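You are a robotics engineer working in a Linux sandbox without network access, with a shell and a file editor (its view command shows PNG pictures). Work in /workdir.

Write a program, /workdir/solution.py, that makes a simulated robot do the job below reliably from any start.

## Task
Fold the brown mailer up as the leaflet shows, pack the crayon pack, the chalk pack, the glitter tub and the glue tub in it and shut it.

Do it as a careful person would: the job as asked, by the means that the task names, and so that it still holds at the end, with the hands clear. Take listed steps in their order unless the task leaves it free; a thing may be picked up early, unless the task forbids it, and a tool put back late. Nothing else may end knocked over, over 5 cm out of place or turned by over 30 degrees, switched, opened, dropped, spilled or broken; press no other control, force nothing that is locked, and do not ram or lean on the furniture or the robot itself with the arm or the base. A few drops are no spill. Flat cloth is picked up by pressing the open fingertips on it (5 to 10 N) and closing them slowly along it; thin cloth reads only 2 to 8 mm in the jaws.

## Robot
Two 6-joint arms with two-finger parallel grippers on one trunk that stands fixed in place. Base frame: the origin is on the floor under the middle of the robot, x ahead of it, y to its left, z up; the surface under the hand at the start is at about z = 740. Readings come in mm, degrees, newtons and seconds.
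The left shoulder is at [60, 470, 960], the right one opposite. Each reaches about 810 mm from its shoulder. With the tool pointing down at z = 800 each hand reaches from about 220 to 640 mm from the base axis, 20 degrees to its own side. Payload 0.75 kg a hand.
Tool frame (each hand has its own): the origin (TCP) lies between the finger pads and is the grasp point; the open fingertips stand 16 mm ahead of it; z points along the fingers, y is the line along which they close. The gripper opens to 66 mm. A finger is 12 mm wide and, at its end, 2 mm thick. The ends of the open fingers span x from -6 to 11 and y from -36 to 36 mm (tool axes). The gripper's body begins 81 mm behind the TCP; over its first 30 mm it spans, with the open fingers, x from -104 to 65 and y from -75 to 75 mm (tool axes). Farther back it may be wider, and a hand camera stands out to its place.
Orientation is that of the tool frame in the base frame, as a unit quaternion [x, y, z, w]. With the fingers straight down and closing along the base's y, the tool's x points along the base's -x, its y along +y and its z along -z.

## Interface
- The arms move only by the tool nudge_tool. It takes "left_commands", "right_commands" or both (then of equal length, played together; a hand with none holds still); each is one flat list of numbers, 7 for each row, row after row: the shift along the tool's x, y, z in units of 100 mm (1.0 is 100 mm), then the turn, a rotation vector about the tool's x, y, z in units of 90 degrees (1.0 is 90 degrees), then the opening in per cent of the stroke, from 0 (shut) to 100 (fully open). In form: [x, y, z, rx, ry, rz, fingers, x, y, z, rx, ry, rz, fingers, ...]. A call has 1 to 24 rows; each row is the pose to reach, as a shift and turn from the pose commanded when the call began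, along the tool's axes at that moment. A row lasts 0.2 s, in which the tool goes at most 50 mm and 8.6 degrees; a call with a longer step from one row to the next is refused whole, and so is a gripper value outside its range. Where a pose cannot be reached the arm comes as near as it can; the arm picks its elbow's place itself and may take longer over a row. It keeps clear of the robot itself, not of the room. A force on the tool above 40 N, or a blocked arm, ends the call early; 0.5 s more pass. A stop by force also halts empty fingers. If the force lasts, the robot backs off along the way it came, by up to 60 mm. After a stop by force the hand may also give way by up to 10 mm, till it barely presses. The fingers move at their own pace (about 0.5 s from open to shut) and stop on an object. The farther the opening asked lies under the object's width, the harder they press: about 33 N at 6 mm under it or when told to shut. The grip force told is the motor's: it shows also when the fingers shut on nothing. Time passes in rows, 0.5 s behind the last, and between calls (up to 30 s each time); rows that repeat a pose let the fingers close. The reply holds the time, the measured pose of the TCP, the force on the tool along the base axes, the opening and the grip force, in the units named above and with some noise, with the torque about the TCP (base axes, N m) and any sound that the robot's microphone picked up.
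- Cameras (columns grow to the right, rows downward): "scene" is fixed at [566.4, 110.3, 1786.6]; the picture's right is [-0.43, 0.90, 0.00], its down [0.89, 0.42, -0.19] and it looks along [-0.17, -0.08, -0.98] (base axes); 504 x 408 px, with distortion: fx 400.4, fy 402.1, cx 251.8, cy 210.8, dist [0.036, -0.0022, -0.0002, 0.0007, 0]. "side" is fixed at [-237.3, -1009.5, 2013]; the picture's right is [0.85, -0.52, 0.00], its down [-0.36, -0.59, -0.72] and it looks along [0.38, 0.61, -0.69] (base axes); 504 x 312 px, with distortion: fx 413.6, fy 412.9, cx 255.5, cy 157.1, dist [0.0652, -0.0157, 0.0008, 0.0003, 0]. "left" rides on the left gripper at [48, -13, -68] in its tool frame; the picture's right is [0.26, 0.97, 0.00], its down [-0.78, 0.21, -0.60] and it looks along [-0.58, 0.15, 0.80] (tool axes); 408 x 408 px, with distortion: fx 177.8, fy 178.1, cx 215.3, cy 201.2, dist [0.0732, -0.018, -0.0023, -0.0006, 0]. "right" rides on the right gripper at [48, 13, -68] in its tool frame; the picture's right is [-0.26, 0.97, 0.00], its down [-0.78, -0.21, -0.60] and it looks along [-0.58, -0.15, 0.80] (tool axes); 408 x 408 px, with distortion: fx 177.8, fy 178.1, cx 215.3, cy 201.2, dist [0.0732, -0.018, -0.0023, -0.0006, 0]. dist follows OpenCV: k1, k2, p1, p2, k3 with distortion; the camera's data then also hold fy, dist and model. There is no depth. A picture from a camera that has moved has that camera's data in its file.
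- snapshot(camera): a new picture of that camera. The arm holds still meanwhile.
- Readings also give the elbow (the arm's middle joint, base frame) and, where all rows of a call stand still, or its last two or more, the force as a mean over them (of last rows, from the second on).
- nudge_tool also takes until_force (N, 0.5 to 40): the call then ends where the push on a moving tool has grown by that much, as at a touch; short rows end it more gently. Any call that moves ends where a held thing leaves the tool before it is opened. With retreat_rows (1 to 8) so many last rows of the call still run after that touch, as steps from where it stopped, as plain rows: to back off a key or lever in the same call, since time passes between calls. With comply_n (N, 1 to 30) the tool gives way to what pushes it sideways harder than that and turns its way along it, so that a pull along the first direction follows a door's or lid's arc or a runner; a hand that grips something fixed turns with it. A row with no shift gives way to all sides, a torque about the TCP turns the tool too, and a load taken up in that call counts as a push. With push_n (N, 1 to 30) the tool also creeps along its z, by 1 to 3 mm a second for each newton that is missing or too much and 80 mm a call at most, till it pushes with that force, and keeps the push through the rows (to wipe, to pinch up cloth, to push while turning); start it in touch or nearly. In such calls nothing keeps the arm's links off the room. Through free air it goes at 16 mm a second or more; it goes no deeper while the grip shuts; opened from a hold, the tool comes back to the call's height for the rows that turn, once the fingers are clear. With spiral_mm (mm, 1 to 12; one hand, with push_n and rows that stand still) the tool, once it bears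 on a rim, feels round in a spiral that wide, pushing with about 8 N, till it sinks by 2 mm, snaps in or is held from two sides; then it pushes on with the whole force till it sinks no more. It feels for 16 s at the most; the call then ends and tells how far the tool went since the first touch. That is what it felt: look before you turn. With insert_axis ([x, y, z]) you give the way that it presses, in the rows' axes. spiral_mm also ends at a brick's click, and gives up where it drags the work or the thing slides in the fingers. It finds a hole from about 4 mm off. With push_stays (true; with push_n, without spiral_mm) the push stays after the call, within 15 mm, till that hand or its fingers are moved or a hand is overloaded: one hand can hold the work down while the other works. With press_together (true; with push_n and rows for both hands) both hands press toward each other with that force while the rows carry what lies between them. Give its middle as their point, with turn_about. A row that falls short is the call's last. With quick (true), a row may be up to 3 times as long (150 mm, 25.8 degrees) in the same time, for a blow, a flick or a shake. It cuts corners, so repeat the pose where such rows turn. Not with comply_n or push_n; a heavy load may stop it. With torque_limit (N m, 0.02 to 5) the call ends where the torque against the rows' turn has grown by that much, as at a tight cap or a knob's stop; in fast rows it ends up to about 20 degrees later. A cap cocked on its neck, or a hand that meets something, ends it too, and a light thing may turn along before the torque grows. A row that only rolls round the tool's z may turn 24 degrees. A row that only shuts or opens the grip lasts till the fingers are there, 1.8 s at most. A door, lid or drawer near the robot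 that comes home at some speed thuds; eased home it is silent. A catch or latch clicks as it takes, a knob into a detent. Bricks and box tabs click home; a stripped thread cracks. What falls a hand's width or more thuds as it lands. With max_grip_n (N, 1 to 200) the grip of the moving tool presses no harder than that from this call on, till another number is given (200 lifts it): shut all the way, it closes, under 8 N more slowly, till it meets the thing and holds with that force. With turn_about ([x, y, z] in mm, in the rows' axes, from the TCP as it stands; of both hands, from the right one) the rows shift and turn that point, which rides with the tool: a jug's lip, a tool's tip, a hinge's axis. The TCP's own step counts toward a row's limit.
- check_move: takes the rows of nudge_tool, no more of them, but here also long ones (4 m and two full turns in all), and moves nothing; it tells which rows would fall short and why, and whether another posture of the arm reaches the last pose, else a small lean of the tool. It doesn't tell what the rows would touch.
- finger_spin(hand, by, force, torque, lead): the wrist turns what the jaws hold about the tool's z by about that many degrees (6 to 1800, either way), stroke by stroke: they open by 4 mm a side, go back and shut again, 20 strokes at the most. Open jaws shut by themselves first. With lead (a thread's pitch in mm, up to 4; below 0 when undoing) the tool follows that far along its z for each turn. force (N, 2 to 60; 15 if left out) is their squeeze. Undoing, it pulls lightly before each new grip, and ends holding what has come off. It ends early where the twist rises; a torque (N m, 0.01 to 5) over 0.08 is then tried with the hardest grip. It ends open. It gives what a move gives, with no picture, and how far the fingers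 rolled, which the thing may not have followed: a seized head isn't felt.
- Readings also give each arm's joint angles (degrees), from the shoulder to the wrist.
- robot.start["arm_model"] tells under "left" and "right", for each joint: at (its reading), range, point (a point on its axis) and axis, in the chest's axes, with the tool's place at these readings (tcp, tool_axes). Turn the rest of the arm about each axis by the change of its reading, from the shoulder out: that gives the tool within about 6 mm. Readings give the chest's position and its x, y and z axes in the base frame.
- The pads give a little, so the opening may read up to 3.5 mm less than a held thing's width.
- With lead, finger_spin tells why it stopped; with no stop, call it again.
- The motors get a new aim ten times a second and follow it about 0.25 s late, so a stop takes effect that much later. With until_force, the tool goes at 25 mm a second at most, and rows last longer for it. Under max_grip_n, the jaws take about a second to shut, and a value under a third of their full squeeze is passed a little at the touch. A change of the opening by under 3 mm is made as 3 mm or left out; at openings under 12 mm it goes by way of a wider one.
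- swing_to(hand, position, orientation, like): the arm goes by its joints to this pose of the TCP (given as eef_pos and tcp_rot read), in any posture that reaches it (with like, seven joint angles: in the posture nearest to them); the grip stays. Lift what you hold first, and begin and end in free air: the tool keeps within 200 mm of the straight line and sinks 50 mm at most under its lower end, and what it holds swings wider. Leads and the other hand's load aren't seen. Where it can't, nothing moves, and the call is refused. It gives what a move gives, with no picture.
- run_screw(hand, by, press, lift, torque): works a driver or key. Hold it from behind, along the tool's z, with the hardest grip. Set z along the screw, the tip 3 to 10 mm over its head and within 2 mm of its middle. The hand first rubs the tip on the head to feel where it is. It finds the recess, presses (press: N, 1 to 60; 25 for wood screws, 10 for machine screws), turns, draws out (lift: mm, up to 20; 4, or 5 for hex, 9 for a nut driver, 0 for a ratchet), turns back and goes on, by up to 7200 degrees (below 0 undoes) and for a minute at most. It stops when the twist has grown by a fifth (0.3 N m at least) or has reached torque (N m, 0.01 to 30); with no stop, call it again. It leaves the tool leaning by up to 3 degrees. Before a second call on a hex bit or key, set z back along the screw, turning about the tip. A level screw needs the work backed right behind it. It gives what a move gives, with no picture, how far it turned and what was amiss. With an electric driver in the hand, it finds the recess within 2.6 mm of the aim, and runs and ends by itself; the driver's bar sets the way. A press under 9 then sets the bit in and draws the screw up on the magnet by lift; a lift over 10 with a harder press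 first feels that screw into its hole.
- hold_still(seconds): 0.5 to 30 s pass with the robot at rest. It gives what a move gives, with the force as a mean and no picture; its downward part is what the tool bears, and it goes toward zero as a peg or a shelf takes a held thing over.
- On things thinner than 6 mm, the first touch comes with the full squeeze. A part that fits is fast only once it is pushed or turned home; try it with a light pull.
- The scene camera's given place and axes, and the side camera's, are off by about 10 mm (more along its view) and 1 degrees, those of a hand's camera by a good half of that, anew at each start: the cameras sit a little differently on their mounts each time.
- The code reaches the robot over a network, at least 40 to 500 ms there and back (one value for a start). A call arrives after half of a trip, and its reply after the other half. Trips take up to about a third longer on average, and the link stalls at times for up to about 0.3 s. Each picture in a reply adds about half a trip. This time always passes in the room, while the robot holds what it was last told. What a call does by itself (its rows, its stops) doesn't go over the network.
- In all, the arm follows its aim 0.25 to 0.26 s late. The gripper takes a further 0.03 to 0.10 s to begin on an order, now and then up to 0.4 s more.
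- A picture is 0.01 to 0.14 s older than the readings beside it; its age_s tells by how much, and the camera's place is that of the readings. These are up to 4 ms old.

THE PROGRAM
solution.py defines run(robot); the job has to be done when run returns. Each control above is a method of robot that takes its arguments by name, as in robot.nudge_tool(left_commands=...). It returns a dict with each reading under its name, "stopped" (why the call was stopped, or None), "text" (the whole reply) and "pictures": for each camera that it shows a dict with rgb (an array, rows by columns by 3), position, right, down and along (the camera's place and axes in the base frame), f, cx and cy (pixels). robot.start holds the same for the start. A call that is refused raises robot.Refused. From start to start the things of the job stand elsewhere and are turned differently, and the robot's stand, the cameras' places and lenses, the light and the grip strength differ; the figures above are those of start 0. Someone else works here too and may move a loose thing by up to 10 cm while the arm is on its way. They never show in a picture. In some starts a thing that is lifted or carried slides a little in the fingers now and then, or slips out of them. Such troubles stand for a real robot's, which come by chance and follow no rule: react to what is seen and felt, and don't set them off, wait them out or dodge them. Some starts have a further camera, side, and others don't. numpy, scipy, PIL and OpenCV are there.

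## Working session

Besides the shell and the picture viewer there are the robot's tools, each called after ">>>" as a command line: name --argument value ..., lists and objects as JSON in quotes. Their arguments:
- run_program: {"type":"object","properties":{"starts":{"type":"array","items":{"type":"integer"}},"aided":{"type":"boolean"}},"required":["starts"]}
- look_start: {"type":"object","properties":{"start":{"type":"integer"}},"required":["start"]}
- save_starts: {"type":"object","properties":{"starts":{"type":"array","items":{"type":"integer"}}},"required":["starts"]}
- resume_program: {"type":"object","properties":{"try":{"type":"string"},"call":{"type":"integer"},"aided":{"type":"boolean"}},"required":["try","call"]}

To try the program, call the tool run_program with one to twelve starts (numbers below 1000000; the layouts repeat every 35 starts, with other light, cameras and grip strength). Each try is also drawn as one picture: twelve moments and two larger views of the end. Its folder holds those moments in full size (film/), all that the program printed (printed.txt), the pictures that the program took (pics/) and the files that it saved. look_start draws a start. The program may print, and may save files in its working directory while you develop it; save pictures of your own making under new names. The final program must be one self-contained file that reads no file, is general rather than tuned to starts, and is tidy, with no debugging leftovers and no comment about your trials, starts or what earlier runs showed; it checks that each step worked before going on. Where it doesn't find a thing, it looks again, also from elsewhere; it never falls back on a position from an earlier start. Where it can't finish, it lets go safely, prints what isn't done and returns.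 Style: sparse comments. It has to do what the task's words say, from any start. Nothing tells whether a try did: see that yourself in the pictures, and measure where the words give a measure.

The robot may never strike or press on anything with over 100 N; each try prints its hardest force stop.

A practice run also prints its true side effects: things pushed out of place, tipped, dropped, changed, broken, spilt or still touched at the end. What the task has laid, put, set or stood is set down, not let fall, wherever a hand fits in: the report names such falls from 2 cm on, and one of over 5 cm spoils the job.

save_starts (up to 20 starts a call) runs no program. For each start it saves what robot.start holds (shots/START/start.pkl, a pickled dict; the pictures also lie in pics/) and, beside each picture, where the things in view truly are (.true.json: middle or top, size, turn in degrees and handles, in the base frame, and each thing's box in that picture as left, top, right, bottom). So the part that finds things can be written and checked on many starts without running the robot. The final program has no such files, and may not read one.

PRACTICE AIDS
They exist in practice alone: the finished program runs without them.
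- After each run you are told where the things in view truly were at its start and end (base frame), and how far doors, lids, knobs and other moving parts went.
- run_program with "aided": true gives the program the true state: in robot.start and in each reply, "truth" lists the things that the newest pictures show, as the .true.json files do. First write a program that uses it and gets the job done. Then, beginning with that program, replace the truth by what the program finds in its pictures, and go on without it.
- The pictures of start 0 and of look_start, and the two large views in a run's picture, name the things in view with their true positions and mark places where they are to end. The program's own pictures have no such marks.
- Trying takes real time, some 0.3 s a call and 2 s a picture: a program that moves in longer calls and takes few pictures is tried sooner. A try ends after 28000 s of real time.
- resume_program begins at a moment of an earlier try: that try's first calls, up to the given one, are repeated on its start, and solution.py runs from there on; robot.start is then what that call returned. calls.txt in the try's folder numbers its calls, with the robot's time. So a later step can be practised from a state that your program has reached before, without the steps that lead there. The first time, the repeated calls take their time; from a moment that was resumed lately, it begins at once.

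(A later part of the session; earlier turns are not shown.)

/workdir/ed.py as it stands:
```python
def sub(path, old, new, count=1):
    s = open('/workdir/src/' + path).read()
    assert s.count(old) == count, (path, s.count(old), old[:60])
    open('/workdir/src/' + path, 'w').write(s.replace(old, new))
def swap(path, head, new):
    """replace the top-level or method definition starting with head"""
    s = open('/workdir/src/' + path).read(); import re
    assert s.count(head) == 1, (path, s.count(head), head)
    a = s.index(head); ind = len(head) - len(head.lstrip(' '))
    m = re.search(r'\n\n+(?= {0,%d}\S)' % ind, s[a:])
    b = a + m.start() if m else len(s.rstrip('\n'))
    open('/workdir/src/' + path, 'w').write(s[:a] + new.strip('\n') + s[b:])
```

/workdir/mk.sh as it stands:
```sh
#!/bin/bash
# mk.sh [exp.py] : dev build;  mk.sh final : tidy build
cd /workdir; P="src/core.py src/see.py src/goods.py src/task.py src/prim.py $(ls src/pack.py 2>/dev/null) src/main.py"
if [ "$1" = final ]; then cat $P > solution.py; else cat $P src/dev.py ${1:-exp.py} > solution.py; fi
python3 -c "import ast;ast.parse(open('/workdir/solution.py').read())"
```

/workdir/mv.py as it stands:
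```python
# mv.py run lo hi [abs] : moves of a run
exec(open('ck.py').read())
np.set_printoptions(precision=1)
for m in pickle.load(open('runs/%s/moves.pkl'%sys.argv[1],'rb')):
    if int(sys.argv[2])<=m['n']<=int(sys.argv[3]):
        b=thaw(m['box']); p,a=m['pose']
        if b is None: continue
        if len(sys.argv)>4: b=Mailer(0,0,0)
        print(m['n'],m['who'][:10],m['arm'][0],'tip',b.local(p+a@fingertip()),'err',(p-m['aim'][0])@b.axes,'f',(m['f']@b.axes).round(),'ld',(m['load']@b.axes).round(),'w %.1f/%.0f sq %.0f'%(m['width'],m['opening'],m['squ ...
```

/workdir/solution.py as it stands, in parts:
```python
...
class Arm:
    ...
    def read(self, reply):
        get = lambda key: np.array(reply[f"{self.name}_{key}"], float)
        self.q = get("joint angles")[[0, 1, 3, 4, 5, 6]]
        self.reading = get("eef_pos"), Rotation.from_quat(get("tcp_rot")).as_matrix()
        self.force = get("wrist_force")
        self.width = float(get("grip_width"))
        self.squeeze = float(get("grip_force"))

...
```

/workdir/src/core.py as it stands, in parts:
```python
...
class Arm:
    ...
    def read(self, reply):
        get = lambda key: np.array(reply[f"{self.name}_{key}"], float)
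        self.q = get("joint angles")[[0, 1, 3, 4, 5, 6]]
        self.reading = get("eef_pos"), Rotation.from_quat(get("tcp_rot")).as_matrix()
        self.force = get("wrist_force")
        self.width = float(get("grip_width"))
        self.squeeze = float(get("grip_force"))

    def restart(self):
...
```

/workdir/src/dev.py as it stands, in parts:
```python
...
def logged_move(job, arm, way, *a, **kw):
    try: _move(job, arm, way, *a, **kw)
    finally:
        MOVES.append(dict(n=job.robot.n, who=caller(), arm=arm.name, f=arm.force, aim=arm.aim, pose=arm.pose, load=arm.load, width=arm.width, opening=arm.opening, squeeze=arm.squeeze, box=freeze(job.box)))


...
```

```bash
cd /workdir; cat runs/101_start49/log.txt | cut -c1-150 | head -40; grep -n "draw_out" runs/101_start49/calls.txt | head -2
```

```text
resumed the left wing gap 0.8
407 seek (391 198 -88) d -5 -1 -0.7 z0.0 fw=89 bw=89 l=-29 tf=67 low=90 lwt=89 liw=90 lfe=90 lbe=90 llw=94  | 1.00
  find crayo s (458 -42 81) d -2 3 -4 0 
  find chalk s (440 -123 76) d -3 0 -4 0 
  find glitt s (359 -23 0) d -3 1 -4 0 
  find glue  s (343 -103 0) d -3 -1 -4 0 
  find crayo r (458 -42 80) d -2 3 0 -1 
  find crayo r (458 -42 80) d -2 3 0 -1 
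  find crayo l (269 58 361) d -1 -1 0 0 
  find crayo l None [189.0, 46.0, 749.0] 
432 seek (391 198 -88) d -5 -1 -0.8 z0.0  | 1.00
  find crayo s None [189.0, 46.0, 749.0] 
  find crayo s (188 49 183) d -1 3 0 2 
  find chalk s (440 -121 77) d -3 2 0 1 
  find glitt s (360 -21 0) d -2 3 0 0 
  find glue  s (343 -101 0) d -3 1 0 0 
443 seek (391 198 -88) d -5 -1 -0.8 z0.0  | 0.99
  find crayo s None [279.0, 41.0, 749.0] 
  find crayo s (278 44 182) d -1 3 0 1 
  find chalk s (440 -121 77) d -3 2 0 1 
  find glitt s (360 -21 0) d -2 3 0 0 
  find glue  s (343 -101 0) d -3 1 0 0 
  find crayo l (278 41 361) d -1 0 0 0 
  find crayo l (278 40 362) d -1 -1 0 1 
453 transfer (391 198 -88) d -4 0 -0.9 z1.7  | 0.96 1.00
  find crayo l (391 243 271) d -3 0 2 0 
CKPT packing the crayon pack | call 458 t 966 real 1197
462 seek (390 198 -88) d -4 -1 -0.8 z0.0  | 1.00
  find chalk s (440 -121 77) d -3 2 0 1 
  find glitt s (360 -21 0) d -2 3 0 0 
  find glue  s (343 -101 0) d -3 1 0 0 
  find chalk r (443 -121 76) d 0 2 0 0 
  find chalk r (443 -120 77) d 0 3 0 1 
481 seek (390 198 -88) d -4 -1 -0.8 z0.0  | 1.00
  find chalk s (427 -58 -1) d -4 2 0 -1 
  find glitt s (360 -21 0) d -3 3 0 0 
  find glue  s (343 -100 0) d -3 2 0 0 
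  find chalk l (429 -62 0) d -2 -2 0 0 
  find chalk l (429 -64 0) d -2 -4 0 0 
  find chalk l (308 362 90) d -2 0 0 0 
```

```bash
cd /workdir && ./mk.sh final && wc solution.py && (python3 -m pyflakes solution.py 2>&1 | head); python3 - <<'EOF'
import ast,re
s=open('/workdir/solution.py').read()
t=ast.parse(s)
names=[n.name for n in ast.walk(t) if isinstance(n,(ast.FunctionDef,ast.ClassDef))]+[x.id for n in t.body if isinstance(n,ast.Assign) for g in n.targets for x in ast.walk(g) if isinstance(x,ast.Name)]
print('unused:',[n for n in set(names) if len(re.findall(r'\b'+n+r'\b',s))<2])
print('attrs once:',[a for a in set(re.findall(r'self\.(\w+)',s)) if len(re.findall(r'\.'+a+r'\b',s))<2])
print([l.strip() for l in s.splitlines() if '#' in l and '-----' not in l])
print(max(map(len,s.splitlines())))
EOF
grep -n "print\|open(" solution.py; grep -n "truth" src/dev.py | head -20
```

```text
 1948 12546 93899 solution.py
python3.13: No module named pyflakes
unused: ['__call__']
attrs once: ['nudge', 'table_colour', 'within_limits', 'squeeze', 'survey_poses']
['# As the front wall stands up, its ear lays a loose outer wall flat.', '# The free finger stands the front wall up; the outer wall, pressed on its edge, then keeps it there.', '# Where each thing comes down in the mailer and where it is let go, as (u, v). The chalk pack nudges the crayon pack aside.', '# A thing that has fallen on its side is only as wide as it should be high.']
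136
463:        """The corners of the lid's printed label, if it faces the eye."""
895:    """Under the hand's shadow the white tub is no brighter than the table, but its dark print still shows."""
1937:            print(f"{name}: {problem}")
1946:            print("Not done:", ", ".join(name for name, _ in STEPS[index:]))
26:        s.truth = {t['name']: t for t in robot.start.get('truth', [])}
27:        s.fresh = set(s.truth)
35:                s.truth.update({t['name']: t for t in r.get('truth', [])}); s.fresh |= {t['name'] for t in r.get('truth', [])}
63:              arms=[dict(vars(a)) for a in job.arms], n=spy.n, tag=tag, truth=spy.truth)
81:    spy.n = st['n']; spy.truth = {**st['truth'], **spy.truth}
88:    t = spy.truth['brown mailer']
93:            now = spy.truth[f]['now']; err = m.angles[k] - now
99:def truth(job, *cams, tag=''):
117:                    truth={k: spy.truth[k] for k in spy.fresh}, arms=[(a.pose, a.width) for a in job.arms]))
129:            t = spy.truth['brown mailer']; true = Mailer(*t['centre'][:2], job.box.yaw + wrap(t['yaw'] - job.box.yaw), job.box.angles)
130:            wrong = {k: spy.truth[f]['now'] + 0.01 for k, f in FULL.items() if f in spy.fresh and abs(spy.truth[f]['now'] - job.box.angles[k]) > 14}
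145:    t = _find(view, name, near, reach, *a); T = [e for e in LOG[-3:] if e['picture'] is view.picture][-1]['truth'].get(name)
167:                    if job.box: truth(job, 'left', 'scene')
```

```bash
cd /workdir && python3 - <<'EOF'
exec(open('ed.py').read())
sub('core.py', '''        self.squeeze = float(get("grip_force"))
''', '')
EOF
grep -n "squeeze" src/dev.py dry.py mv.py; sed -i 's/arm\.squeeze/0/; s/a\.squeeze/0/' src/dev.py; ./mk.sh final; cp solution.py old/final_102.py; cp -r src old/src_102
```

```text
src/dev.py:140:        MOVES.append(dict(n=job.robot.n, who=caller(), arm=arm.name, f=arm.force, aim=arm.aim, pose=arm.pose, load=arm.load, width=arm.width, opening=arm.opening, squeeze=arm.squeeze, box=freeze(job.box)))
mv.py:9:        print(m['n'],m['who'][:10],m['arm'][0],'tip',b.local(p+a@fingertip()),'err',(p-m['aim'][0])@b.axes,'f',(m['f']@b.axes).round(),'ld',(m['load']@b.axes).round(),'w %.1f/%.0f sq %.0f'%(m['width'],m['opening'],m['squeeze']),*(['z',(a[:,2]*100).round(),'y',(a[:,1]*100).round()] if len(sys.argv)>4 else []))
```

>>> run_program --starts '[100,103,106,109,112,115,118,121,124,127,130,133]'

```text
start 100: the program ran to its end; ended at 1145 s after 541 calls; force stops 0; side effects: none; picture: runs/102_start100/film.png
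truly, at the start (base frame, mm): brown mailer middle [339.0, 219.0, 741.0], turned -111.0 degrees; crayon pack middle [358.0, -296.0, 753.0], turned 109.0 degrees; brown mailer inside top [342.0, 218.0, 743.0], turned -111.0 degrees; chalk pack middle [336.0, -219.0, 753.0], turned 104.0 degrees; glitter tub middle [454.0, -268.0, 756.0], turned 106.0 degrees; glue tub middle [432.0, -191.0, 756.0], turned 106.0 degrees; brown mailer right wall top middle [279.0, 60.0, 741.0], turned to 0.0 degrees (shut 90.0, open 0.0); brown mailer right outer wall middle [291.0, 93.0, 741.0], turned to 0.0 degrees (shut 90.0, open 0.0); goods tray middle [387.0, -246.0, 746.0], turned 106.0 degrees; brown mailer right inner wall middle [267.0, 28.0, 741.0], turned to 0.0 degrees (shut 90.0, open 0.0); brown mailer right back ear middle [380.0, 68.0, 741.0], turned to 0.0 degrees (shut 90.0, open 0.0); brown mailer right front ear middle [208.0, 132.0, 741.0], turned to -0.0 degrees (shut 90.0, open 0.0); brown mailer front wall middle [252.0, 252.0, 741.0], turned to 0.0 degrees (shut 90.0, open 0.0); brown mailer back wall middle [426.0, 187.0, 741.0], turned to -0.0 degrees (shut 90.0, open 0.0); brown mailer right lid wing middle [472.0, 46.0, 741.0], turned to 0.0 degrees (shut 90.0, open 0.0); brown mailer lid middle [511.0, 154.0, 741.0], turned to -0.0 degrees (shut 90.0, open 0.0)
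truly, at the end (base frame, mm): brown mailer middle [397.0, 201.0, 741.0], turned -89.0 degrees; crayon pack middle [402.0, 256.0, 752.0], turned -92.0 degrees; brown mailer inside top [401.0, 201.0, 743.0], turned -89.0 degrees; chalk pack middle [401.0, 207.0, 752.0], turned -88.0 degrees; glitter tub middle [424.0, 155.0, 755.0], turned 49.0 degrees; glue tub middle [380.0, 153.0, 755.0], turned 108.0 degrees; brown mailer left wall top middle [396.0, 301.0, 805.0], turned to 83.8 degrees (shut 90.0, open 0.0); brown mailer left front ear middle [362.0, 300.0, 772.0], turned to 89.5 degrees (shut 90.0, open 0.0); brown mailer left outer wall middle [396.0, 304.0, 773.0], turned to 89.6 degrees (shut 90.0, open 0.0); brown mailer left inner wall middle [396.0, 297.0, 774.0], turned to 95.5 degrees (shut 90.0, open 0.0); brown mailer left lid wing middle [396.0, 291.0, 779.0], turned to 94.1 degrees (shut 90.0, open 0.0)
truly, parts that move: brown mailer right wall top turns from 90 (shut) to 0 (open) degrees: 0 at the start, -0.1 to 94.8 on the way, 93.7 at the end; brown mailer right outer wall turns from 90 (shut) to 0 (open) degrees: 0 at the start, -0.1 to 90.4 on the way, 89.6 at the end; brown mailer right inner wall turns from 90 (shut) to 0 (open) degrees: 0 at the start, -0.1 to 103 on the way, 85.7 at the end; brown mailer right back ear turns from 90 (shut) to 0 (open) degrees: 0 at the start, -3.7 to 97.1 on the way, 89.5 at the end; brown mailer right front ear turns from 90 (shut) to 0 (open) degrees: -0 at the start, -5.6 to 91.3 on the way, 89.5 at the end; brown mailer front wall turns from 90 (shut) to 0 (open) degrees: 0 at the start, 0 to 139.7 on the way, 89.3 at the end; brown mailer back wall turns from 90 (shut) to 0 (open) degrees: -0 at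 the start, -0.1 to 91.2 on the way, 91 at the end; brown mailer right lid wing turns from 90 (shut) to 0 (open) degrees: 0 at the start, -2.6 to 172 on the way, 93.2 at the end
leaning the lid back: the mailer has moved

start 103: the program ran to its end; ended at 1171 s after 531 calls; force stops 1, the hardest at 40 N; side effects: none; picture: runs/102_start103/film.png
truly, at the start (base frame, mm): brown mailer middle [349.0, 379.0, 741.0], turned -96.0 degrees; crayon pack middle [412.0, -11.0, 753.0], turned 10.0 degrees; brown mailer inside top [353.0, 378.0, 743.0], turned -96.0 degrees; chalk pack middle [491.0, -1.0, 753.0], turned 5.0 degrees; glitter tub middle [424.0, -111.0, 756.0], turned 7.0 degrees; glue tub middle [504.0, -101.0, 756.0], turned 7.0 degrees; brown mailer back wall middle [441.0, 368.0, 741.0], turned to -0.0 degrees (shut 90.0, open 0.0); brown mailer right back ear middle [426.0, 242.0, 741.0], turned to 0.0 degrees (shut 90.0, open 0.0); brown mailer lid middle [532.0, 358.0, 741.0], turned to -0.0 degrees (shut 90.0, open 0.0); brown mailer right lid wing middle [520.0, 243.0, 741.0], turned to 0.0 degrees (shut 90.0, open 0.0); brown mailer right outer wall middle [334.0, 244.0, 741.0], turned to 0.0 degrees (shut 90.0, open 0.0); brown mailer right wall top middle [330.0, 210.0, 741.0], turned to 0.0 degrees (shut 90.0, open 0.0); brown mailer left back ear middle [454.0, 495.0, 741.0], turned to 0.0 degrees (shut 90.0, open 0.0); brown mailer tuck flap middle [619.0, 349.0, 741.0], turned to -0.0 degrees (shut 90.0, open 0.0); brown mailer left lid wing middle [546.0, 473.0, 741.0], turned to 0.0 degrees (shut 90.0, open 0.0); brown mailer right inner wall middle [326.0, 176.0, 741.0], turned to 0.0 degrees (shut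 90.0, open 0.0)
truly, at the end (base frame, mm): brown mailer middle [400.0, 208.0, 741.0], turned -89.0 degrees; crayon pack middle [390.0, 260.0, 752.0], turned 91.0 degrees; brown mailer inside top [404.0, 208.0, 743.0], turned -89.0 degrees; chalk pack middle [391.0, 208.0, 752.0], turned 93.0 degrees; glitter tub middle [426.0, 157.0, 755.0], turned -49.0 degrees; glue tub middle [382.0, 156.0, 755.0], turned -20.0 degrees; brown mailer left wall top middle [398.0, 308.0, 805.0], turned to 87.2 degrees (shut 90.0, open 0.0); brown mailer left front ear middle [363.0, 307.0, 772.0], turned to 89.5 degrees (shut 90.0, open 0.0); brown mailer left outer wall middle [398.0, 311.0, 773.0], turned to 89.6 degrees (shut 90.0, open 0.0); brown mailer left lid wing middle [397.0, 298.0, 782.0], turned to 93.7 degrees (shut 90.0, open 0.0); brown mailer left inner wall middle [398.0, 304.0, 774.0], turned to 92.2 degrees (shut 90.0, open 0.0); brown mailer left back ear middle [431.0, 308.0, 771.0], turned to 89.6 degrees (shut 90.0, open 0.0)
truly, parts that move: brown mailer back wall turns from 90 (shut) to 0 (open) degrees: -0 at the start, -0.1 to 91.2 on the way, 91.2 at the end; brown mailer right back ear turns from 90 (shut) to 0 (open) degrees: 0 at the start, -3.6 to 91.3 on the way, 89.5 at the end; brown mailer lid turns from 90 (shut) to 0 (open) degrees: -0 at the start, -30.6 to 87.9 on the way, 87.9 at the end; brown mailer right lid wing turns from 90 (shut) to 0 (open) degrees: 0 at the start, 0 to 172 on the way, 93.4 at the end; brown mailer right outer wall turns from 90 (shut) to 0 (open) degrees: 0 at the start, -0.1 to 90.4 on the way, 89.6 at the end; brown mailer right wall top turns from 90 (shut) to 0 (open) degrees: 0 at the start, 0 to 94.1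 on the way, 93 at the end; brown mailer left back ear turns from 90 (shut) to 0 (open) degrees: 0 at the start, -1.2 to 172 on the way, 89.6 at the end; brown mailer tuck flap turns from 90 (shut) to 0 (open) degrees: -0 at the start, -15.9 to 127.2 on the way, 91.6 at the end
the front wall: the left hand was stopped

start 106: the program ran to its end; ended at 1403 s after 567 calls; force stops 1, the hardest at 40 N; side effects: none; picture: runs/102_start106/film.png
truly, at the start (base frame, mm): brown mailer middle [294.0, 220.0, 741.0], turned -62.0 degrees; crayon pack middle [373.0, -223.0, 753.0], turned 73.0 degrees; brown mailer inside top [297.0, 222.0, 743.0], turned -62.0 degrees; chalk pack middle [401.0, -148.0, 753.0], turned 68.0 degrees; glitter tub middle [467.0, -257.0, 756.0], turned 70.0 degrees; glue tub middle [494.0, -182.0, 756.0], turned 70.0 degrees; goods tray middle [426.0, -200.0, 746.0], turned 70.0 degrees; brown mailer right outer wall middle [357.0, 101.0, 741.0], turned to 0.0 degrees (shut 90.0, open 0.0); brown mailer right wall top middle [373.0, 70.0, 741.0], turned to 0.0 degrees (shut 90.0, open 0.0); brown mailer right front ear middle [272.0, 65.0, 741.0], turned to -0.0 degrees (shut 90.0, open 0.0); brown mailer right inner wall middle [389.0, 40.0, 741.0], turned to 0.0 degrees (shut 90.0, open 0.0); brown mailer right back ear middle [435.0, 151.0, 741.0], turned to 0.0 degrees (shut 90.0, open 0.0); brown mailer front wall middle [212.0, 177.0, 741.0], turned to 0.0 degrees (shut 90.0, open 0.0); brown mailer back wall middle [376.0, 264.0, 741.0], turned to -0.0 degrees (shut 90.0, open 0.0); brown mailer right lid wing middle [512.0, 205.0, 741.0], turned to 0.0 degrees (shut 90.0, open 0.0); brown mailer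 lid middle [457.0, 307.0, 741.0], turned to -0.0 degrees (shut 90.0, open 0.0)
truly, at the end (base frame, mm): brown mailer middle [396.0, 207.0, 741.0], turned -88.0 degrees; crayon pack middle [396.0, 263.0, 752.0], turned -92.0 degrees; brown mailer inside top [400.0, 207.0, 743.0], turned -88.0 degrees; chalk pack middle [396.0, 213.0, 752.0], turned -87.0 degrees; glitter tub middle [416.0, 162.0, 755.0], turned 13.0 degrees; glue tub middle [378.0, 161.0, 755.0], turned 71.0 degrees; brown mailer left wall top middle [393.0, 307.0, 805.0], turned to 90.2 degrees (shut 90.0, open 0.0); brown mailer left front ear middle [359.0, 306.0, 772.0], turned to 89.5 degrees (shut 90.0, open 0.0); brown mailer left outer wall middle [393.0, 310.0, 773.0], turned to 89.6 degrees (shut 90.0, open 0.0); brown mailer left inner wall middle [393.0, 303.0, 773.0], turned to 89.2 degrees (shut 90.0, open 0.0); brown mailer left lid wing middle [393.0, 297.0, 780.0], turned to 93.8 degrees (shut 90.0, open 0.0); brown mailer left back ear middle [426.0, 308.0, 771.0], turned to 89.6 degrees (shut 90.0, open 0.0)
truly, parts that move: brown mailer right outer wall turns from 90 (shut) to 0 (open) degrees: 0 at the start, -0.1 to 90.4 on the way, 89.6 at the end; brown mailer right wall top turns from 90 (shut) to 0 (open) degrees: 0 at the start, -0.3 to 94.2 on the way, 93.1 at the end; brown mailer right front ear turns from 90 (shut) to 0 (open) degrees: -0 at the start, -5.7 to 93.1 on the way, 89.5 at the end; brown mailer right inner wall turns from 90 (shut) to 0 (open) degrees: 0 at the start, 0 to 111.2 on the way, 86.2 at the end; brown mailer right back ear turns from 90 (shut) to 0 (open) degrees: 0 at the start, -3 to 93.5 on the way, 89.5 at the end; brown mailer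 front wall turns from 90 (shut) to 0 (open) degrees: 0 at the start, 0 to 139.7 on the way, 89.1 at the end; brown mailer back wall turns from 90 (shut) to 0 (open) degrees: -0 at the start, -0.2 to 91.2 on the way, 91.2 at the end; brown mailer right lid wing turns from 90 (shut) to 0 (open) degrees: 0 at the start, 0 to 172 on the way, 94 at the end
the back wall: the left hand was stopped

start 109: the program ran to its end; ended at 1110 s after 533 calls; force stops 0; side effects: none; picture: runs/102_start109/film.png
truly, at the start (base frame, mm): brown mailer middle [337.0, 275.0, 741.0], turned -126.0 degrees; crayon pack middle [369.0, -228.0, 753.0], turned 141.0 degrees; brown mailer inside top [340.0, 272.0, 743.0], turned -126.0 degrees; chalk pack middle [309.0, -175.0, 753.0], turned 136.0 degrees; glitter tub middle [436.0, -154.0, 756.0], turned 138.0 degrees; glue tub middle [377.0, -101.0, 756.0], turned 138.0 degrees; brown mailer right back ear middle [336.0, 118.0, 741.0], turned to 0.0 degrees (shut 90.0, open 0.0); brown mailer right outer wall middle [257.0, 166.0, 741.0], turned to 0.0 degrees (shut 90.0, open 0.0); brown mailer right wall top middle [236.0, 137.0, 741.0], turned to 0.0 degrees (shut 90.0, open 0.0); brown mailer right inner wall middle [216.0, 110.0, 741.0], turned to 0.0 degrees (shut 90.0, open 0.0); brown mailer back wall middle [412.0, 220.0, 741.0], turned to -0.0 degrees (shut 90.0, open 0.0); brown mailer right lid wing middle [418.0, 72.0, 741.0], turned to 0.0 degrees (shut 90.0, open 0.0); brown mailer right front ear middle [187.0, 226.0, 741.0], turned to -0.0 degrees (shut 90.0, open 0.0); brown mailer lid middle [486.0, 166.0, 741.0], turned to -0.0 degrees (shut 90.0, open 0.0); goods tray middle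 [367.0, -170.0, 746.0], turned 138.0 degrees; brown mailer front wall middle [262.0, 329.0, 741.0], turned to 0.0 degrees (shut 90.0, open 0.0)
truly, at the end (base frame, mm): brown mailer middle [395.0, 210.0, 741.0], turned -90.0 degrees; crayon pack middle [399.0, 266.0, 752.0], turned -90.0 degrees; brown mailer inside top [399.0, 210.0, 743.0], turned -90.0 degrees; chalk pack middle [397.0, 213.0, 752.0], turned 89.0 degrees; glitter tub middle [421.0, 162.0, 755.0], turned 77.0 degrees; glue tub middle [380.0, 163.0, 755.0], turned -162.0 degrees; brown mailer left wall top middle [395.0, 310.0, 805.0], turned to 88.9 degrees (shut 90.0, open 0.0); brown mailer left front ear middle [360.0, 310.0, 772.0], turned to 89.5 degrees (shut 90.0, open 0.0); brown mailer left outer wall middle [395.0, 313.0, 773.0], turned to 89.6 degrees (shut 90.0, open 0.0); brown mailer left inner wall middle [395.0, 306.0, 774.0], turned to 90.4 degrees (shut 90.0, open 0.0); brown mailer left lid wing middle [395.0, 301.0, 779.0], turned to 92.9 degrees (shut 90.0, open 0.0); brown mailer left back ear middle [428.0, 310.0, 771.0], turned to 89.6 degrees (shut 90.0, open 0.0)
truly, parts that move: brown mailer right back ear turns from 90 (shut) to 0 (open) degrees: 0 at the start, -4.1 to 90.1 on the way, 89.5 at the end; brown mailer right outer wall turns from 90 (shut) to 0 (open) degrees: 0 at the start, -1.5 to 90.4 on the way, 89.6 at the end; brown mailer right wall top turns from 90 (shut) to 0 (open) degrees: 0 at the start, -0.2 to 94.4 on the way, 93.3 at the end; brown mailer right inner wall turns from 90 (shut) to 0 (open) degrees: 0 at the start, 0 to 109.8 on the way, 86 at the end; brown mailer back wall turns from 90 (shut) to 0 (open) degrees: -0 at the start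, -0.1 to 91.2 on the way, 91.2 at the end; brown mailer right lid wing turns from 90 (shut) to 0 (open) degrees: 0 at the start, -1.1 to 172 on the way, 93.2 at the end; brown mailer right front ear turns from 90 (shut) to 0 (open) degrees: -0 at the start, -5.1 to 90.3 on the way, 89.5 at the end; brown mailer lid turns from 90 (shut) to 0 (open) degrees: -0 at the start, -32.6 to 90.9 on the way, 90.9 at the end

start 112: the program ran to its end; ended at 1237 s after 595 calls; force stops 0; side effects: none; picture: runs/102_start112/film.png
truly, at the start (base frame, mm): brown mailer middle [277.0, 274.0, 741.0], turned -114.0 degrees; crayon pack middle [387.0, -170.0, 753.0], turned 14.0 degrees; brown mailer inside top [280.0, 272.0, 743.0], turned -114.0 degrees; chalk pack middle [466.0, -154.0, 753.0], turned 9.0 degrees; glitter tub middle [406.0, -268.0, 756.0], turned 11.0 degrees; glue tub middle [485.0, -253.0, 756.0], turned 11.0 degrees; brown mailer lid middle [445.0, 199.0, 741.0], turned to -0.0 degrees (shut 90.0, open 0.0); brown mailer back wall middle [362.0, 236.0, 741.0], turned to -0.0 degrees (shut 90.0, open 0.0); brown mailer right lid wing middle [399.0, 93.0, 741.0], turned to 0.0 degrees (shut 90.0, open 0.0); brown mailer right back ear middle [309.0, 120.0, 741.0], turned to 0.0 degrees (shut 90.0, open 0.0); brown mailer tuck flap middle [525.0, 163.0, 741.0], turned to -0.0 degrees (shut 90.0, open 0.0); brown mailer right outer wall middle [222.0, 151.0, 741.0], turned to 0.0 degrees (shut 90.0, open 0.0); brown mailer left lid wing middle [493.0, 304.0, 741.0], turned to 0.0 degrees (shut 90.0, open 0.0); brown mailer right wall top middle [208.0, 119.0, 741.0], turned to 0.0 degrees (shut 90.0, open 0.0); brown mailer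 left back ear middle [412.0, 353.0, 741.0], turned to 0.0 degrees (shut 90.0, open 0.0); brown mailer right inner wall middle [194.0, 87.0, 741.0], turned to 0.0 degrees (shut 90.0, open 0.0)
truly, at the end (base frame, mm): brown mailer middle [394.0, 210.0, 741.0], turned -87.0 degrees; crayon pack middle [392.0, 265.0, 752.0], turned -87.0 degrees; brown mailer inside top [398.0, 210.0, 743.0], turned -87.0 degrees; chalk pack middle [397.0, 213.0, 752.0], turned -86.0 degrees; glitter tub middle [417.0, 162.0, 755.0], turned -164.0 degrees; glue tub middle [377.0, 161.0, 755.0], turned 13.0 degrees; brown mailer left wall top middle [389.0, 310.0, 805.0], turned to 89.7 degrees (shut 90.0, open 0.0); brown mailer left front ear middle [354.0, 308.0, 772.0], turned to 89.5 degrees (shut 90.0, open 0.0); brown mailer left outer wall middle [389.0, 314.0, 773.0], turned to 89.6 degrees (shut 90.0, open 0.0); brown mailer left lid wing middle [388.0, 300.0, 782.0], turned to 93.9 degrees (shut 90.0, open 0.0); brown mailer left inner wall middle [389.0, 306.0, 774.0], turned to 89.6 degrees (shut 90.0, open 0.0); brown mailer left back ear middle [422.0, 312.0, 771.0], turned to 89.6 degrees (shut 90.0, open 0.0)
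truly, parts that move: brown mailer lid turns from 90 (shut) to 0 (open) degrees: -0 at the start, -28.6 to 88.1 on the way, 88.1 at the end; brown mailer back wall turns from 90 (shut) to 0 (open) degrees: -0 at the start, -0.1 to 91.2 on the way, 91.2 at the end; brown mailer right lid wing turns from 90 (shut) to 0 (open) degrees: 0 at the start, -2.3 to 172 on the way, 93.1 at the end; brown mailer right back ear turns from 90 (shut) to 0 (open) degrees: 0 at the start, -3.8 to 90.3 on the way, 89.5 at the end; brown mailer tuck flap turns from 90 (shut) to 0 (open) degrees: -0 at the start, -16.3 to 126.6 on the way, 91.5 at the end; brown mailer right outer wall turns from 90 (shut) to 0 (open) degrees: 0 at the start, -1.7 to 90.4 on the way, 89.6 at the end; brown mailer left lid wing turns from 90 (shut) to 0 (open) degrees: 0 at the start, -1.5 to 172 on the way, 93.9 at the end; brown mailer right wall top turns from 90 (shut) to 0 (open) degrees: 0 at the start, -0.2 to 90.6 on the way, 87.2 at the end

start 115: the program ran to its end; ended at 1210 s after 526 calls; force stops 0; side effects: none; picture: runs/102_start115/film.png
truly, at the start (base frame, mm): brown mailer middle [367.0, 163.0, 741.0], turned -66.0 degrees; crayon pack middle [390.0, -291.0, 753.0], turned 147.0 degrees; brown mailer inside top [371.0, 165.0, 743.0], turned -66.0 degrees; chalk pack middle [325.0, -244.0, 753.0], turned 142.0 degrees; glitter tub middle [449.0, -210.0, 756.0], turned 144.0 degrees; glue tub middle [384.0, -163.0, 756.0], turned 144.0 degrees; brown mailer front wall middle [282.0, 126.0, 741.0], turned to 0.0 degrees (shut 90.0, open 0.0); brown mailer right front ear middle [334.0, 10.0, 741.0], turned to -0.0 degrees (shut 90.0, open 0.0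); goods tray middle [382.0, -233.0, 746.0], turned 144.0 degrees; brown mailer right outer wall middle [422.0, 40.0, 741.0], turned to 0.0 degrees (shut 90.0, open 0.0); brown mailer back wall middle [453.0, 201.0, 741.0], turned to -0.0 degrees (shut 90.0, open 0.0); brown mailer right wall top middle [435.0, 8.0, 741.0], turned to 0.0 degrees (shut 90.0, open 0.0); brown mailer left front ear middle [232.0, 243.0, 741.0], turned to -0.0 degrees (shut 90.0, open 0.0); brown mailer right back ear middle [502.0, 83.0, 741.0], turned to 0.0 degrees (shut 90.0, open 0.0); brown mailer left outer wall middle [313.0, 287.0, 741.0], turned to 0.0 degrees (shut 90.0, open 0.0); brown mailer right inner wall middle [449.0, -24.0, 741.0], turned to 0.0 degrees (shut 90.0, open 0.0)
truly, at the end (base frame, mm): brown mailer middle [396.0, 210.0, 741.0], turned -90.0 degrees; crayon pack middle [396.0, 261.0, 752.0], turned -92.0 degrees; brown mailer inside top [400.0, 210.0, 743.0], turned -90.0 degrees; chalk pack middle [394.0, 213.0, 752.0], turned -88.0 degrees; glitter tub middle [419.0, 161.0, 755.0], turned -36.0 degrees; glue tub middle [377.0, 163.0, 755.0], turned 144.0 degrees; brown mailer left wall top middle [396.0, 310.0, 805.0], turned to 89.1 degrees (shut 90.0, open 0.0); brown mailer left front ear middle [361.0, 310.0, 772.0], turned to 89.5 degrees (shut 90.0, open 0.0); brown mailer left outer wall middle [396.0, 314.0, 773.0], turned to 89.6 degrees (shut 90.0, open 0.0); brown mailer left inner wall middle [396.0, 307.0, 774.0], turned to 90.3 degrees (shut 90.0, open 0.0); brown mailer left lid wing middle [395.0, 301.0, 780.0], turned to 94.1 degrees (shut 90.0, open 0.0); brown mailer left back ear middle [429.0, 310.0, 771.0], turned to 89.6 degrees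 (shut 90.0, open 0.0)
truly, parts that move: brown mailer front wall turns from 90 (shut) to 0 (open) degrees: 0 at the start, 0 to 139.7 on the way, 89.1 at the end; brown mailer right front ear turns from 90 (shut) to 0 (open) degrees: -0 at the start, -5.6 to 90.6 on the way, 89.5 at the end; brown mailer right outer wall turns from 90 (shut) to 0 (open) degrees: 0 at the start, -0.7 to 90.4 on the way, 89.6 at the end; brown mailer back wall turns from 90 (shut) to 0 (open) degrees: -0 at the start, -0.2 to 91.2 on the way, 91.2 at the end; brown mailer right wall top turns from 90 (shut) to 0 (open) degrees: 0 at the start, -0.3 to 91.5 on the way, 90.9 at the end; brown mailer left front ear turns from 90 (shut) to 0 (open) degrees: -0 at the start, -5.6 to 172 on the way, 89.5 at the end; brown mailer right back ear turns from 90 (shut) to 0 (open) degrees: 0 at the start, -3.6 to 93.1 on the way, 89.5 at the end; brown mailer left outer wall turns from 90 (shut) to 0 (open) degrees: 0 at the start, -0.1 to 90.4 on the way, 89.6 at the end

start 118: the program ran to its end; ended at 1156 s after 529 calls; force stops 0; side effects: none; picture: runs/102_start118/film.png
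truly, at the start (base frame, mm): brown mailer middle [335.0, 273.0, 741.0], turned -110.0 degrees; crayon pack middle [365.0, -208.0, 753.0], turned 95.0 degrees; brown mailer inside top [338.0, 272.0, 743.0], turned -110.0 degrees; chalk pack middle [362.0, -128.0, 753.0], turned 90.0 degrees; glitter tub middle [465.0, -204.0, 756.0], turned 92.0 degrees; glue tub middle [462.0, -124.0, 756.0], turned 92.0 degrees; brown mailer right outer wall middle [289.0, 146.0, 741.0], turned to 0.0 degrees (shut 90.0, open 0.0); goods tray middle [406.0, -166.0, 746.0], turned 92.0 degrees; brown mailer right wall top middle [278.0, 113.0, 741.0], turned to 0.0 degrees (shut 90.0, open 0.0); brown mailer right back ear middle [378.0, 123.0, 741.0], turned to 0.0 degrees (shut 90.0, open 0.0); brown mailer right inner wall middle [266.0, 81.0, 741.0], turned to 0.0 degrees (shut 90.0, open 0.0); brown mailer right front ear middle [205.0, 184.0, 741.0], turned to -0.0 degrees (shut 90.0, open 0.0); brown mailer back wall middle [422.0, 242.0, 741.0], turned to -0.0 degrees (shut 90.0, open 0.0); brown mailer right lid wing middle [470.0, 102.0, 741.0], turned to 0.0 degrees (shut 90.0, open 0.0); brown mailer front wall middle [247.0, 305.0, 741.0], turned to 0.0 degrees (shut 90.0, open 0.0); brown mailer lid middle [508.0, 211.0, 741.0], turned to -0.0 degrees (shut 90.0, open 0.0)
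truly, at the end (base frame, mm): brown mailer middle [402.0, 208.0, 741.0], turned -90.0 degrees; crayon pack middle [399.0, 265.0, 752.0], turned -94.0 degrees; brown mailer inside top [406.0, 208.0, 743.0], turned -90.0 degrees; chalk pack middle [401.0, 212.0, 752.0], turned -91.0 degrees; glitter tub middle [424.0, 159.0, 755.0], turned 32.0 degrees; glue tub middle [383.0, 161.0, 755.0], turned 92.0 degrees; brown mailer left wall top middle [401.0, 308.0, 805.0], turned to 89.4 degrees (shut 90.0, open 0.0); brown mailer left front ear middle [366.0, 308.0, 772.0], turned to 89.5 degrees (shut 90.0, open 0.0); brown mailer left outer wall middle [401.0, 311.0, 773.0], turned to 89.6 degrees (shut 90.0, open 0.0); brown mailer left lid wing middle [400.0, 298.0, 782.0], turned to 93.5 degrees (shut 90.0, open 0.0); brown mailer left inner wall middle [401.0, 304.0, 774.0], turned to 90.0 degrees (shut 90.0, open 0.0); brown mailer left back ear middle [434.0, 308.0, 771.0], turned to 89.6 degrees (shut 90.0, open 0.0)
truly, parts that move: brown mailer right outer wall turns from 90 (shut) to 0 (open) degrees: 0 at the start, -0.2 to 90.4 on the way, 89.6 at the end; brown mailer right wall top turns from 90 (shut) to 0 (open) degrees: 0 at the start, -0.1 to 94.4 on the way, 94 at the end; brown mailer right back ear turns from 90 (shut) to 0 (open) degrees: 0 at the start, -4.1 to 91.8 on the way, 89.5 at the end; brown mailer right inner wall turns from 90 (shut) to 0 (open) degrees: 0 at the start, 0 to 101.3 on the way, 85.3 at the end; brown mailer right front ear turns from 90 (shut) to 0 (open) degrees: -0 at the start, -4.9 to 91.7 on the way, 89.6 at the end; brown mailer back wall turns from 90 (shut) to 0 (open) degrees: -0 at the start, -0.1 to 91.2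 on the way, 91.2 at the end; brown mailer right lid wing turns from 90 (shut) to 0 (open) degrees: 0 at the start, -1.8 to 172 on the way, 93 at the end; brown mailer front wall turns from 90 (shut) to 0 (open) degrees: 0 at the start, 0 to 139 on the way, 89.2 at the end

start 121: the program ran to its end; ended at 1322 s after 632 calls; force stops 1, the hardest at 40 N; side effects: none; picture: runs/102_start121/film.png
truly, at the start (base frame, mm): brown mailer middle [397.0, 229.0, 741.0], turned -85.0 degrees; crayon pack middle [437.0, -260.0, 753.0], turned 23.0 degrees; brown mailer inside top [401.0, 229.0, 743.0], turned -85.0 degrees; chalk pack middle [512.0, -233.0, 753.0], turned 18.0 degrees; glitter tub middle [471.0, -354.0, 756.0], turned 20.0 degrees; glue tub middle [546.0, -327.0, 756.0], turned 20.0 degrees; brown mailer right front ear middle [316.0, 94.0, 741.0], turned to -0.0 degrees (shut 90.0, open 0.0); brown mailer right outer wall middle [408.0, 94.0, 741.0], turned to 0.0 degrees (shut 90.0, open 0.0); brown mailer right wall top middle [411.0, 59.0, 741.0], turned to 0.0 degrees (shut 90.0, open 0.0); brown mailer front wall middle [305.0, 221.0, 741.0], turned to 0.0 degrees (shut 90.0, open 0.0); brown mailer right inner wall middle [414.0, 25.0, 741.0], turned to 0.0 degrees (shut 90.0, open 0.0); brown mailer right back ear middle [499.0, 109.0, 741.0], turned to 0.0 degrees (shut 90.0, open 0.0); brown mailer back wall middle [490.0, 236.0, 741.0], turned to -0.0 degrees (shut 90.0, open 0.0); goods tray middle [489.0, -286.0, 746.0], turned 20.0 degrees; brown mailer left front ear middle [295.0, 348.0, 741.0], turned to -0.0 degrees (shut 90.0, open 0.0); brown mailer left outer wall middle [386.0, 363.0, 741.0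], turned to 0.0 degrees (shut 90.0, open 0.0)
truly, at the end (base frame, mm): brown mailer middle [400.0, 204.0, 741.0], turned -90.0 degrees; crayon pack middle [399.0, 257.0, 752.0], turned -89.0 degrees; brown mailer inside top [404.0, 204.0, 743.0], turned -90.0 degrees; chalk pack middle [400.0, 205.0, 752.0], turned 89.0 degrees; glitter tub middle [423.0, 155.0, 755.0], turned -37.0 degrees; glue tub middle [380.0, 155.0, 755.0], turned 22.0 degrees; brown mailer left wall top middle [400.0, 304.0, 805.0], turned to 89.8 degrees (shut 90.0, open 0.0); brown mailer left front ear middle [365.0, 304.0, 772.0], turned to 89.5 degrees (shut 90.0, open 0.0); brown mailer left outer wall middle [400.0, 308.0, 773.0], turned to 89.6 degrees (shut 90.0, open 0.0); brown mailer left inner wall middle [400.0, 301.0, 774.0], turned to 89.5 degrees (shut 90.0, open 0.0); brown mailer left lid wing middle [400.0, 295.0, 779.0], turned to 93.2 degrees (shut 90.0, open 0.0); brown mailer left back ear middle [433.0, 304.0, 771.0], turned to 89.6 degrees (shut 90.0, open 0.0)
truly, parts that move: brown mailer right front ear turns from 90 (shut) to 0 (open) degrees: -0 at the start, -5.6 to 92.3 on the way, 89.5 at the end; brown mailer right outer wall turns from 90 (shut) to 0 (open) degrees: 0 at the start, -0.1 to 90.4 on the way, 89.6 at the end; brown mailer right wall top turns from 90 (shut) to 0 (open) degrees: 0 at the start, -0.3 to 92.6 on the way, 91.4 at the end; brown mailer front wall turns from 90 (shut) to 0 (open) degrees: 0 at the start, 0 to 139.7 on the way, 89.2 at the end; brown mailer right inner wall turns from 90 (shut) to 0 (open) degrees: 0 at the start, -0.1 to 111.1 on the way, 87.9 at the end; brown mailer right back ear turns from 90 (shut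) to 0 (open) degrees: 0 at the start, -3.1 to 101 on the way, 89.5 at the end; brown mailer back wall turns from 90 (shut) to 0 (open) degrees: -0 at the start, -0.2 to 91.2 on the way, 91.2 at the end; brown mailer left front ear turns from 90 (shut) to 0 (open) degrees: -0 at the start, -5.6 to 172 on the way, 89.5 at the end
raising the tuck flap: a flap could not be prised up
raising the tuck flap: the left hand was stopped

start 124: the program ran to its end; ended at 1370 s after 591 calls; force stops 0; side effects: none; picture: runs/102_start124/film.png
truly, at the start (base frame, mm): brown mailer middle [290.0, 219.0, 741.0], turned -70.0 degrees; crayon pack middle [362.0, -128.0, 753.0], turned -53.0 degrees; brown mailer inside top [294.0, 221.0, 743.0], turned -70.0 degrees; chalk pack middle [407.0, -194.0, 753.0], turned -58.0 degrees; glitter tub middle [279.0, -184.0, 756.0], turned -56.0 degrees; glue tub middle [324.0, -250.0, 756.0], turned -56.0 degrees; brown mailer right front ear middle [248.0, 68.0, 741.0], turned to -0.0 degrees (shut 90.0, open 0.0); brown mailer right outer wall middle [337.0, 93.0, 741.0], turned to 0.0 degrees (shut 90.0, open 0.0); brown mailer right wall top middle [349.0, 60.0, 741.0], turned to 0.0 degrees (shut 90.0, open 0.0); brown mailer right inner wall middle [361.0, 28.0, 741.0], turned to 0.0 degrees (shut 90.0, open 0.0); goods tray middle [349.0, -185.0, 746.0], turned -56.0 degrees; brown mailer front wall middle [203.0, 187.0, 741.0], turned to 0.0 degrees (shut 90.0, open 0.0); brown mailer right back ear middle [420.0, 131.0, 741.0], turned to 0.0 degrees (shut 90.0, open 0.0); brown mailer back wall middle [377.0, 252.0, 741.0], turned to -0.0 degrees (shut 90.0, open 0.0); brown mailer right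 lid wing middle [504.0, 175.0, 741.0], turned to 0.0 degrees (shut 90.0, open 0.0); brown mailer left front ear middle [160.0, 307.0, 741.0], turned to -0.0 degrees (shut 90.0, open 0.0)
truly, at the end (base frame, mm): brown mailer middle [400.0, 214.0, 741.0], turned -89.0 degrees; crayon pack middle [405.0, 267.0, 752.0], turned 88.0 degrees; brown mailer inside top [404.0, 214.0, 743.0], turned -89.0 degrees; chalk pack middle [400.0, 219.0, 752.0], turned 93.0 degrees; glitter tub middle [420.0, 168.0, 755.0], turned -114.0 degrees; glue tub middle [380.0, 168.0, 755.0], turned -53.0 degrees; brown mailer left wall top middle [399.0, 314.0, 805.0], turned to 89.0 degrees (shut 90.0, open 0.0); brown mailer left front ear middle [364.0, 314.0, 772.0], turned to 89.5 degrees (shut 90.0, open 0.0); brown mailer left outer wall middle [399.0, 317.0, 773.0], turned to 89.6 degrees (shut 90.0, open 0.0); brown mailer left inner wall middle [399.0, 310.0, 774.0], turned to 90.3 degrees (shut 90.0, open 0.0); brown mailer left lid wing middle [399.0, 304.0, 780.0], turned to 94.0 degrees (shut 90.0, open 0.0); brown mailer left back ear middle [432.0, 314.0, 771.0], turned to 89.6 degrees (shut 90.0, open 0.0)
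truly, parts that move: brown mailer right front ear turns from 90 (shut) to 0 (open) degrees: -0 at the start, -6.2 to 90.3 on the way, 89.5 at the end; brown mailer right outer wall turns from 90 (shut) to 0 (open) degrees: 0 at the start, -3.1 to 90.4 on the way, 89.6 at the end; brown mailer right wall top turns from 90 (shut) to 0 (open) degrees: 0 at the start, -0.3 to 92.1 on the way, 89.9 at the end; brown mailer right inner wall turns from 90 (shut) to 0 (open) degrees: 0 at the start, 0 to 111.1 on the way, 89.4 at the end; brown mailer front wall turns from 90 (shut) to 0 (open) degrees: 0 at the start, 0 to 140.1 on the way, 89.1 at the end; brown mailer right back ear turns from 90 (shut) to 0 (open) degrees: 0 at the start, -2.3 to 92.8 on the way, 89.5 at the end; brown mailer back wall turns from 90 (shut) to 0 (open) degrees: -0 at the start, -0.2 to 91.2 on the way, 91.2 at the end; brown mailer right lid wing turns from 90 (shut) to 0 (open) degrees: 0 at the start, -1.1 to 172 on the way, 93.6 at the end

start 127: the program ran to its end; ended at 1442 s after 562 calls; force stops 0; side effects: none; picture: runs/102_start127/film.png
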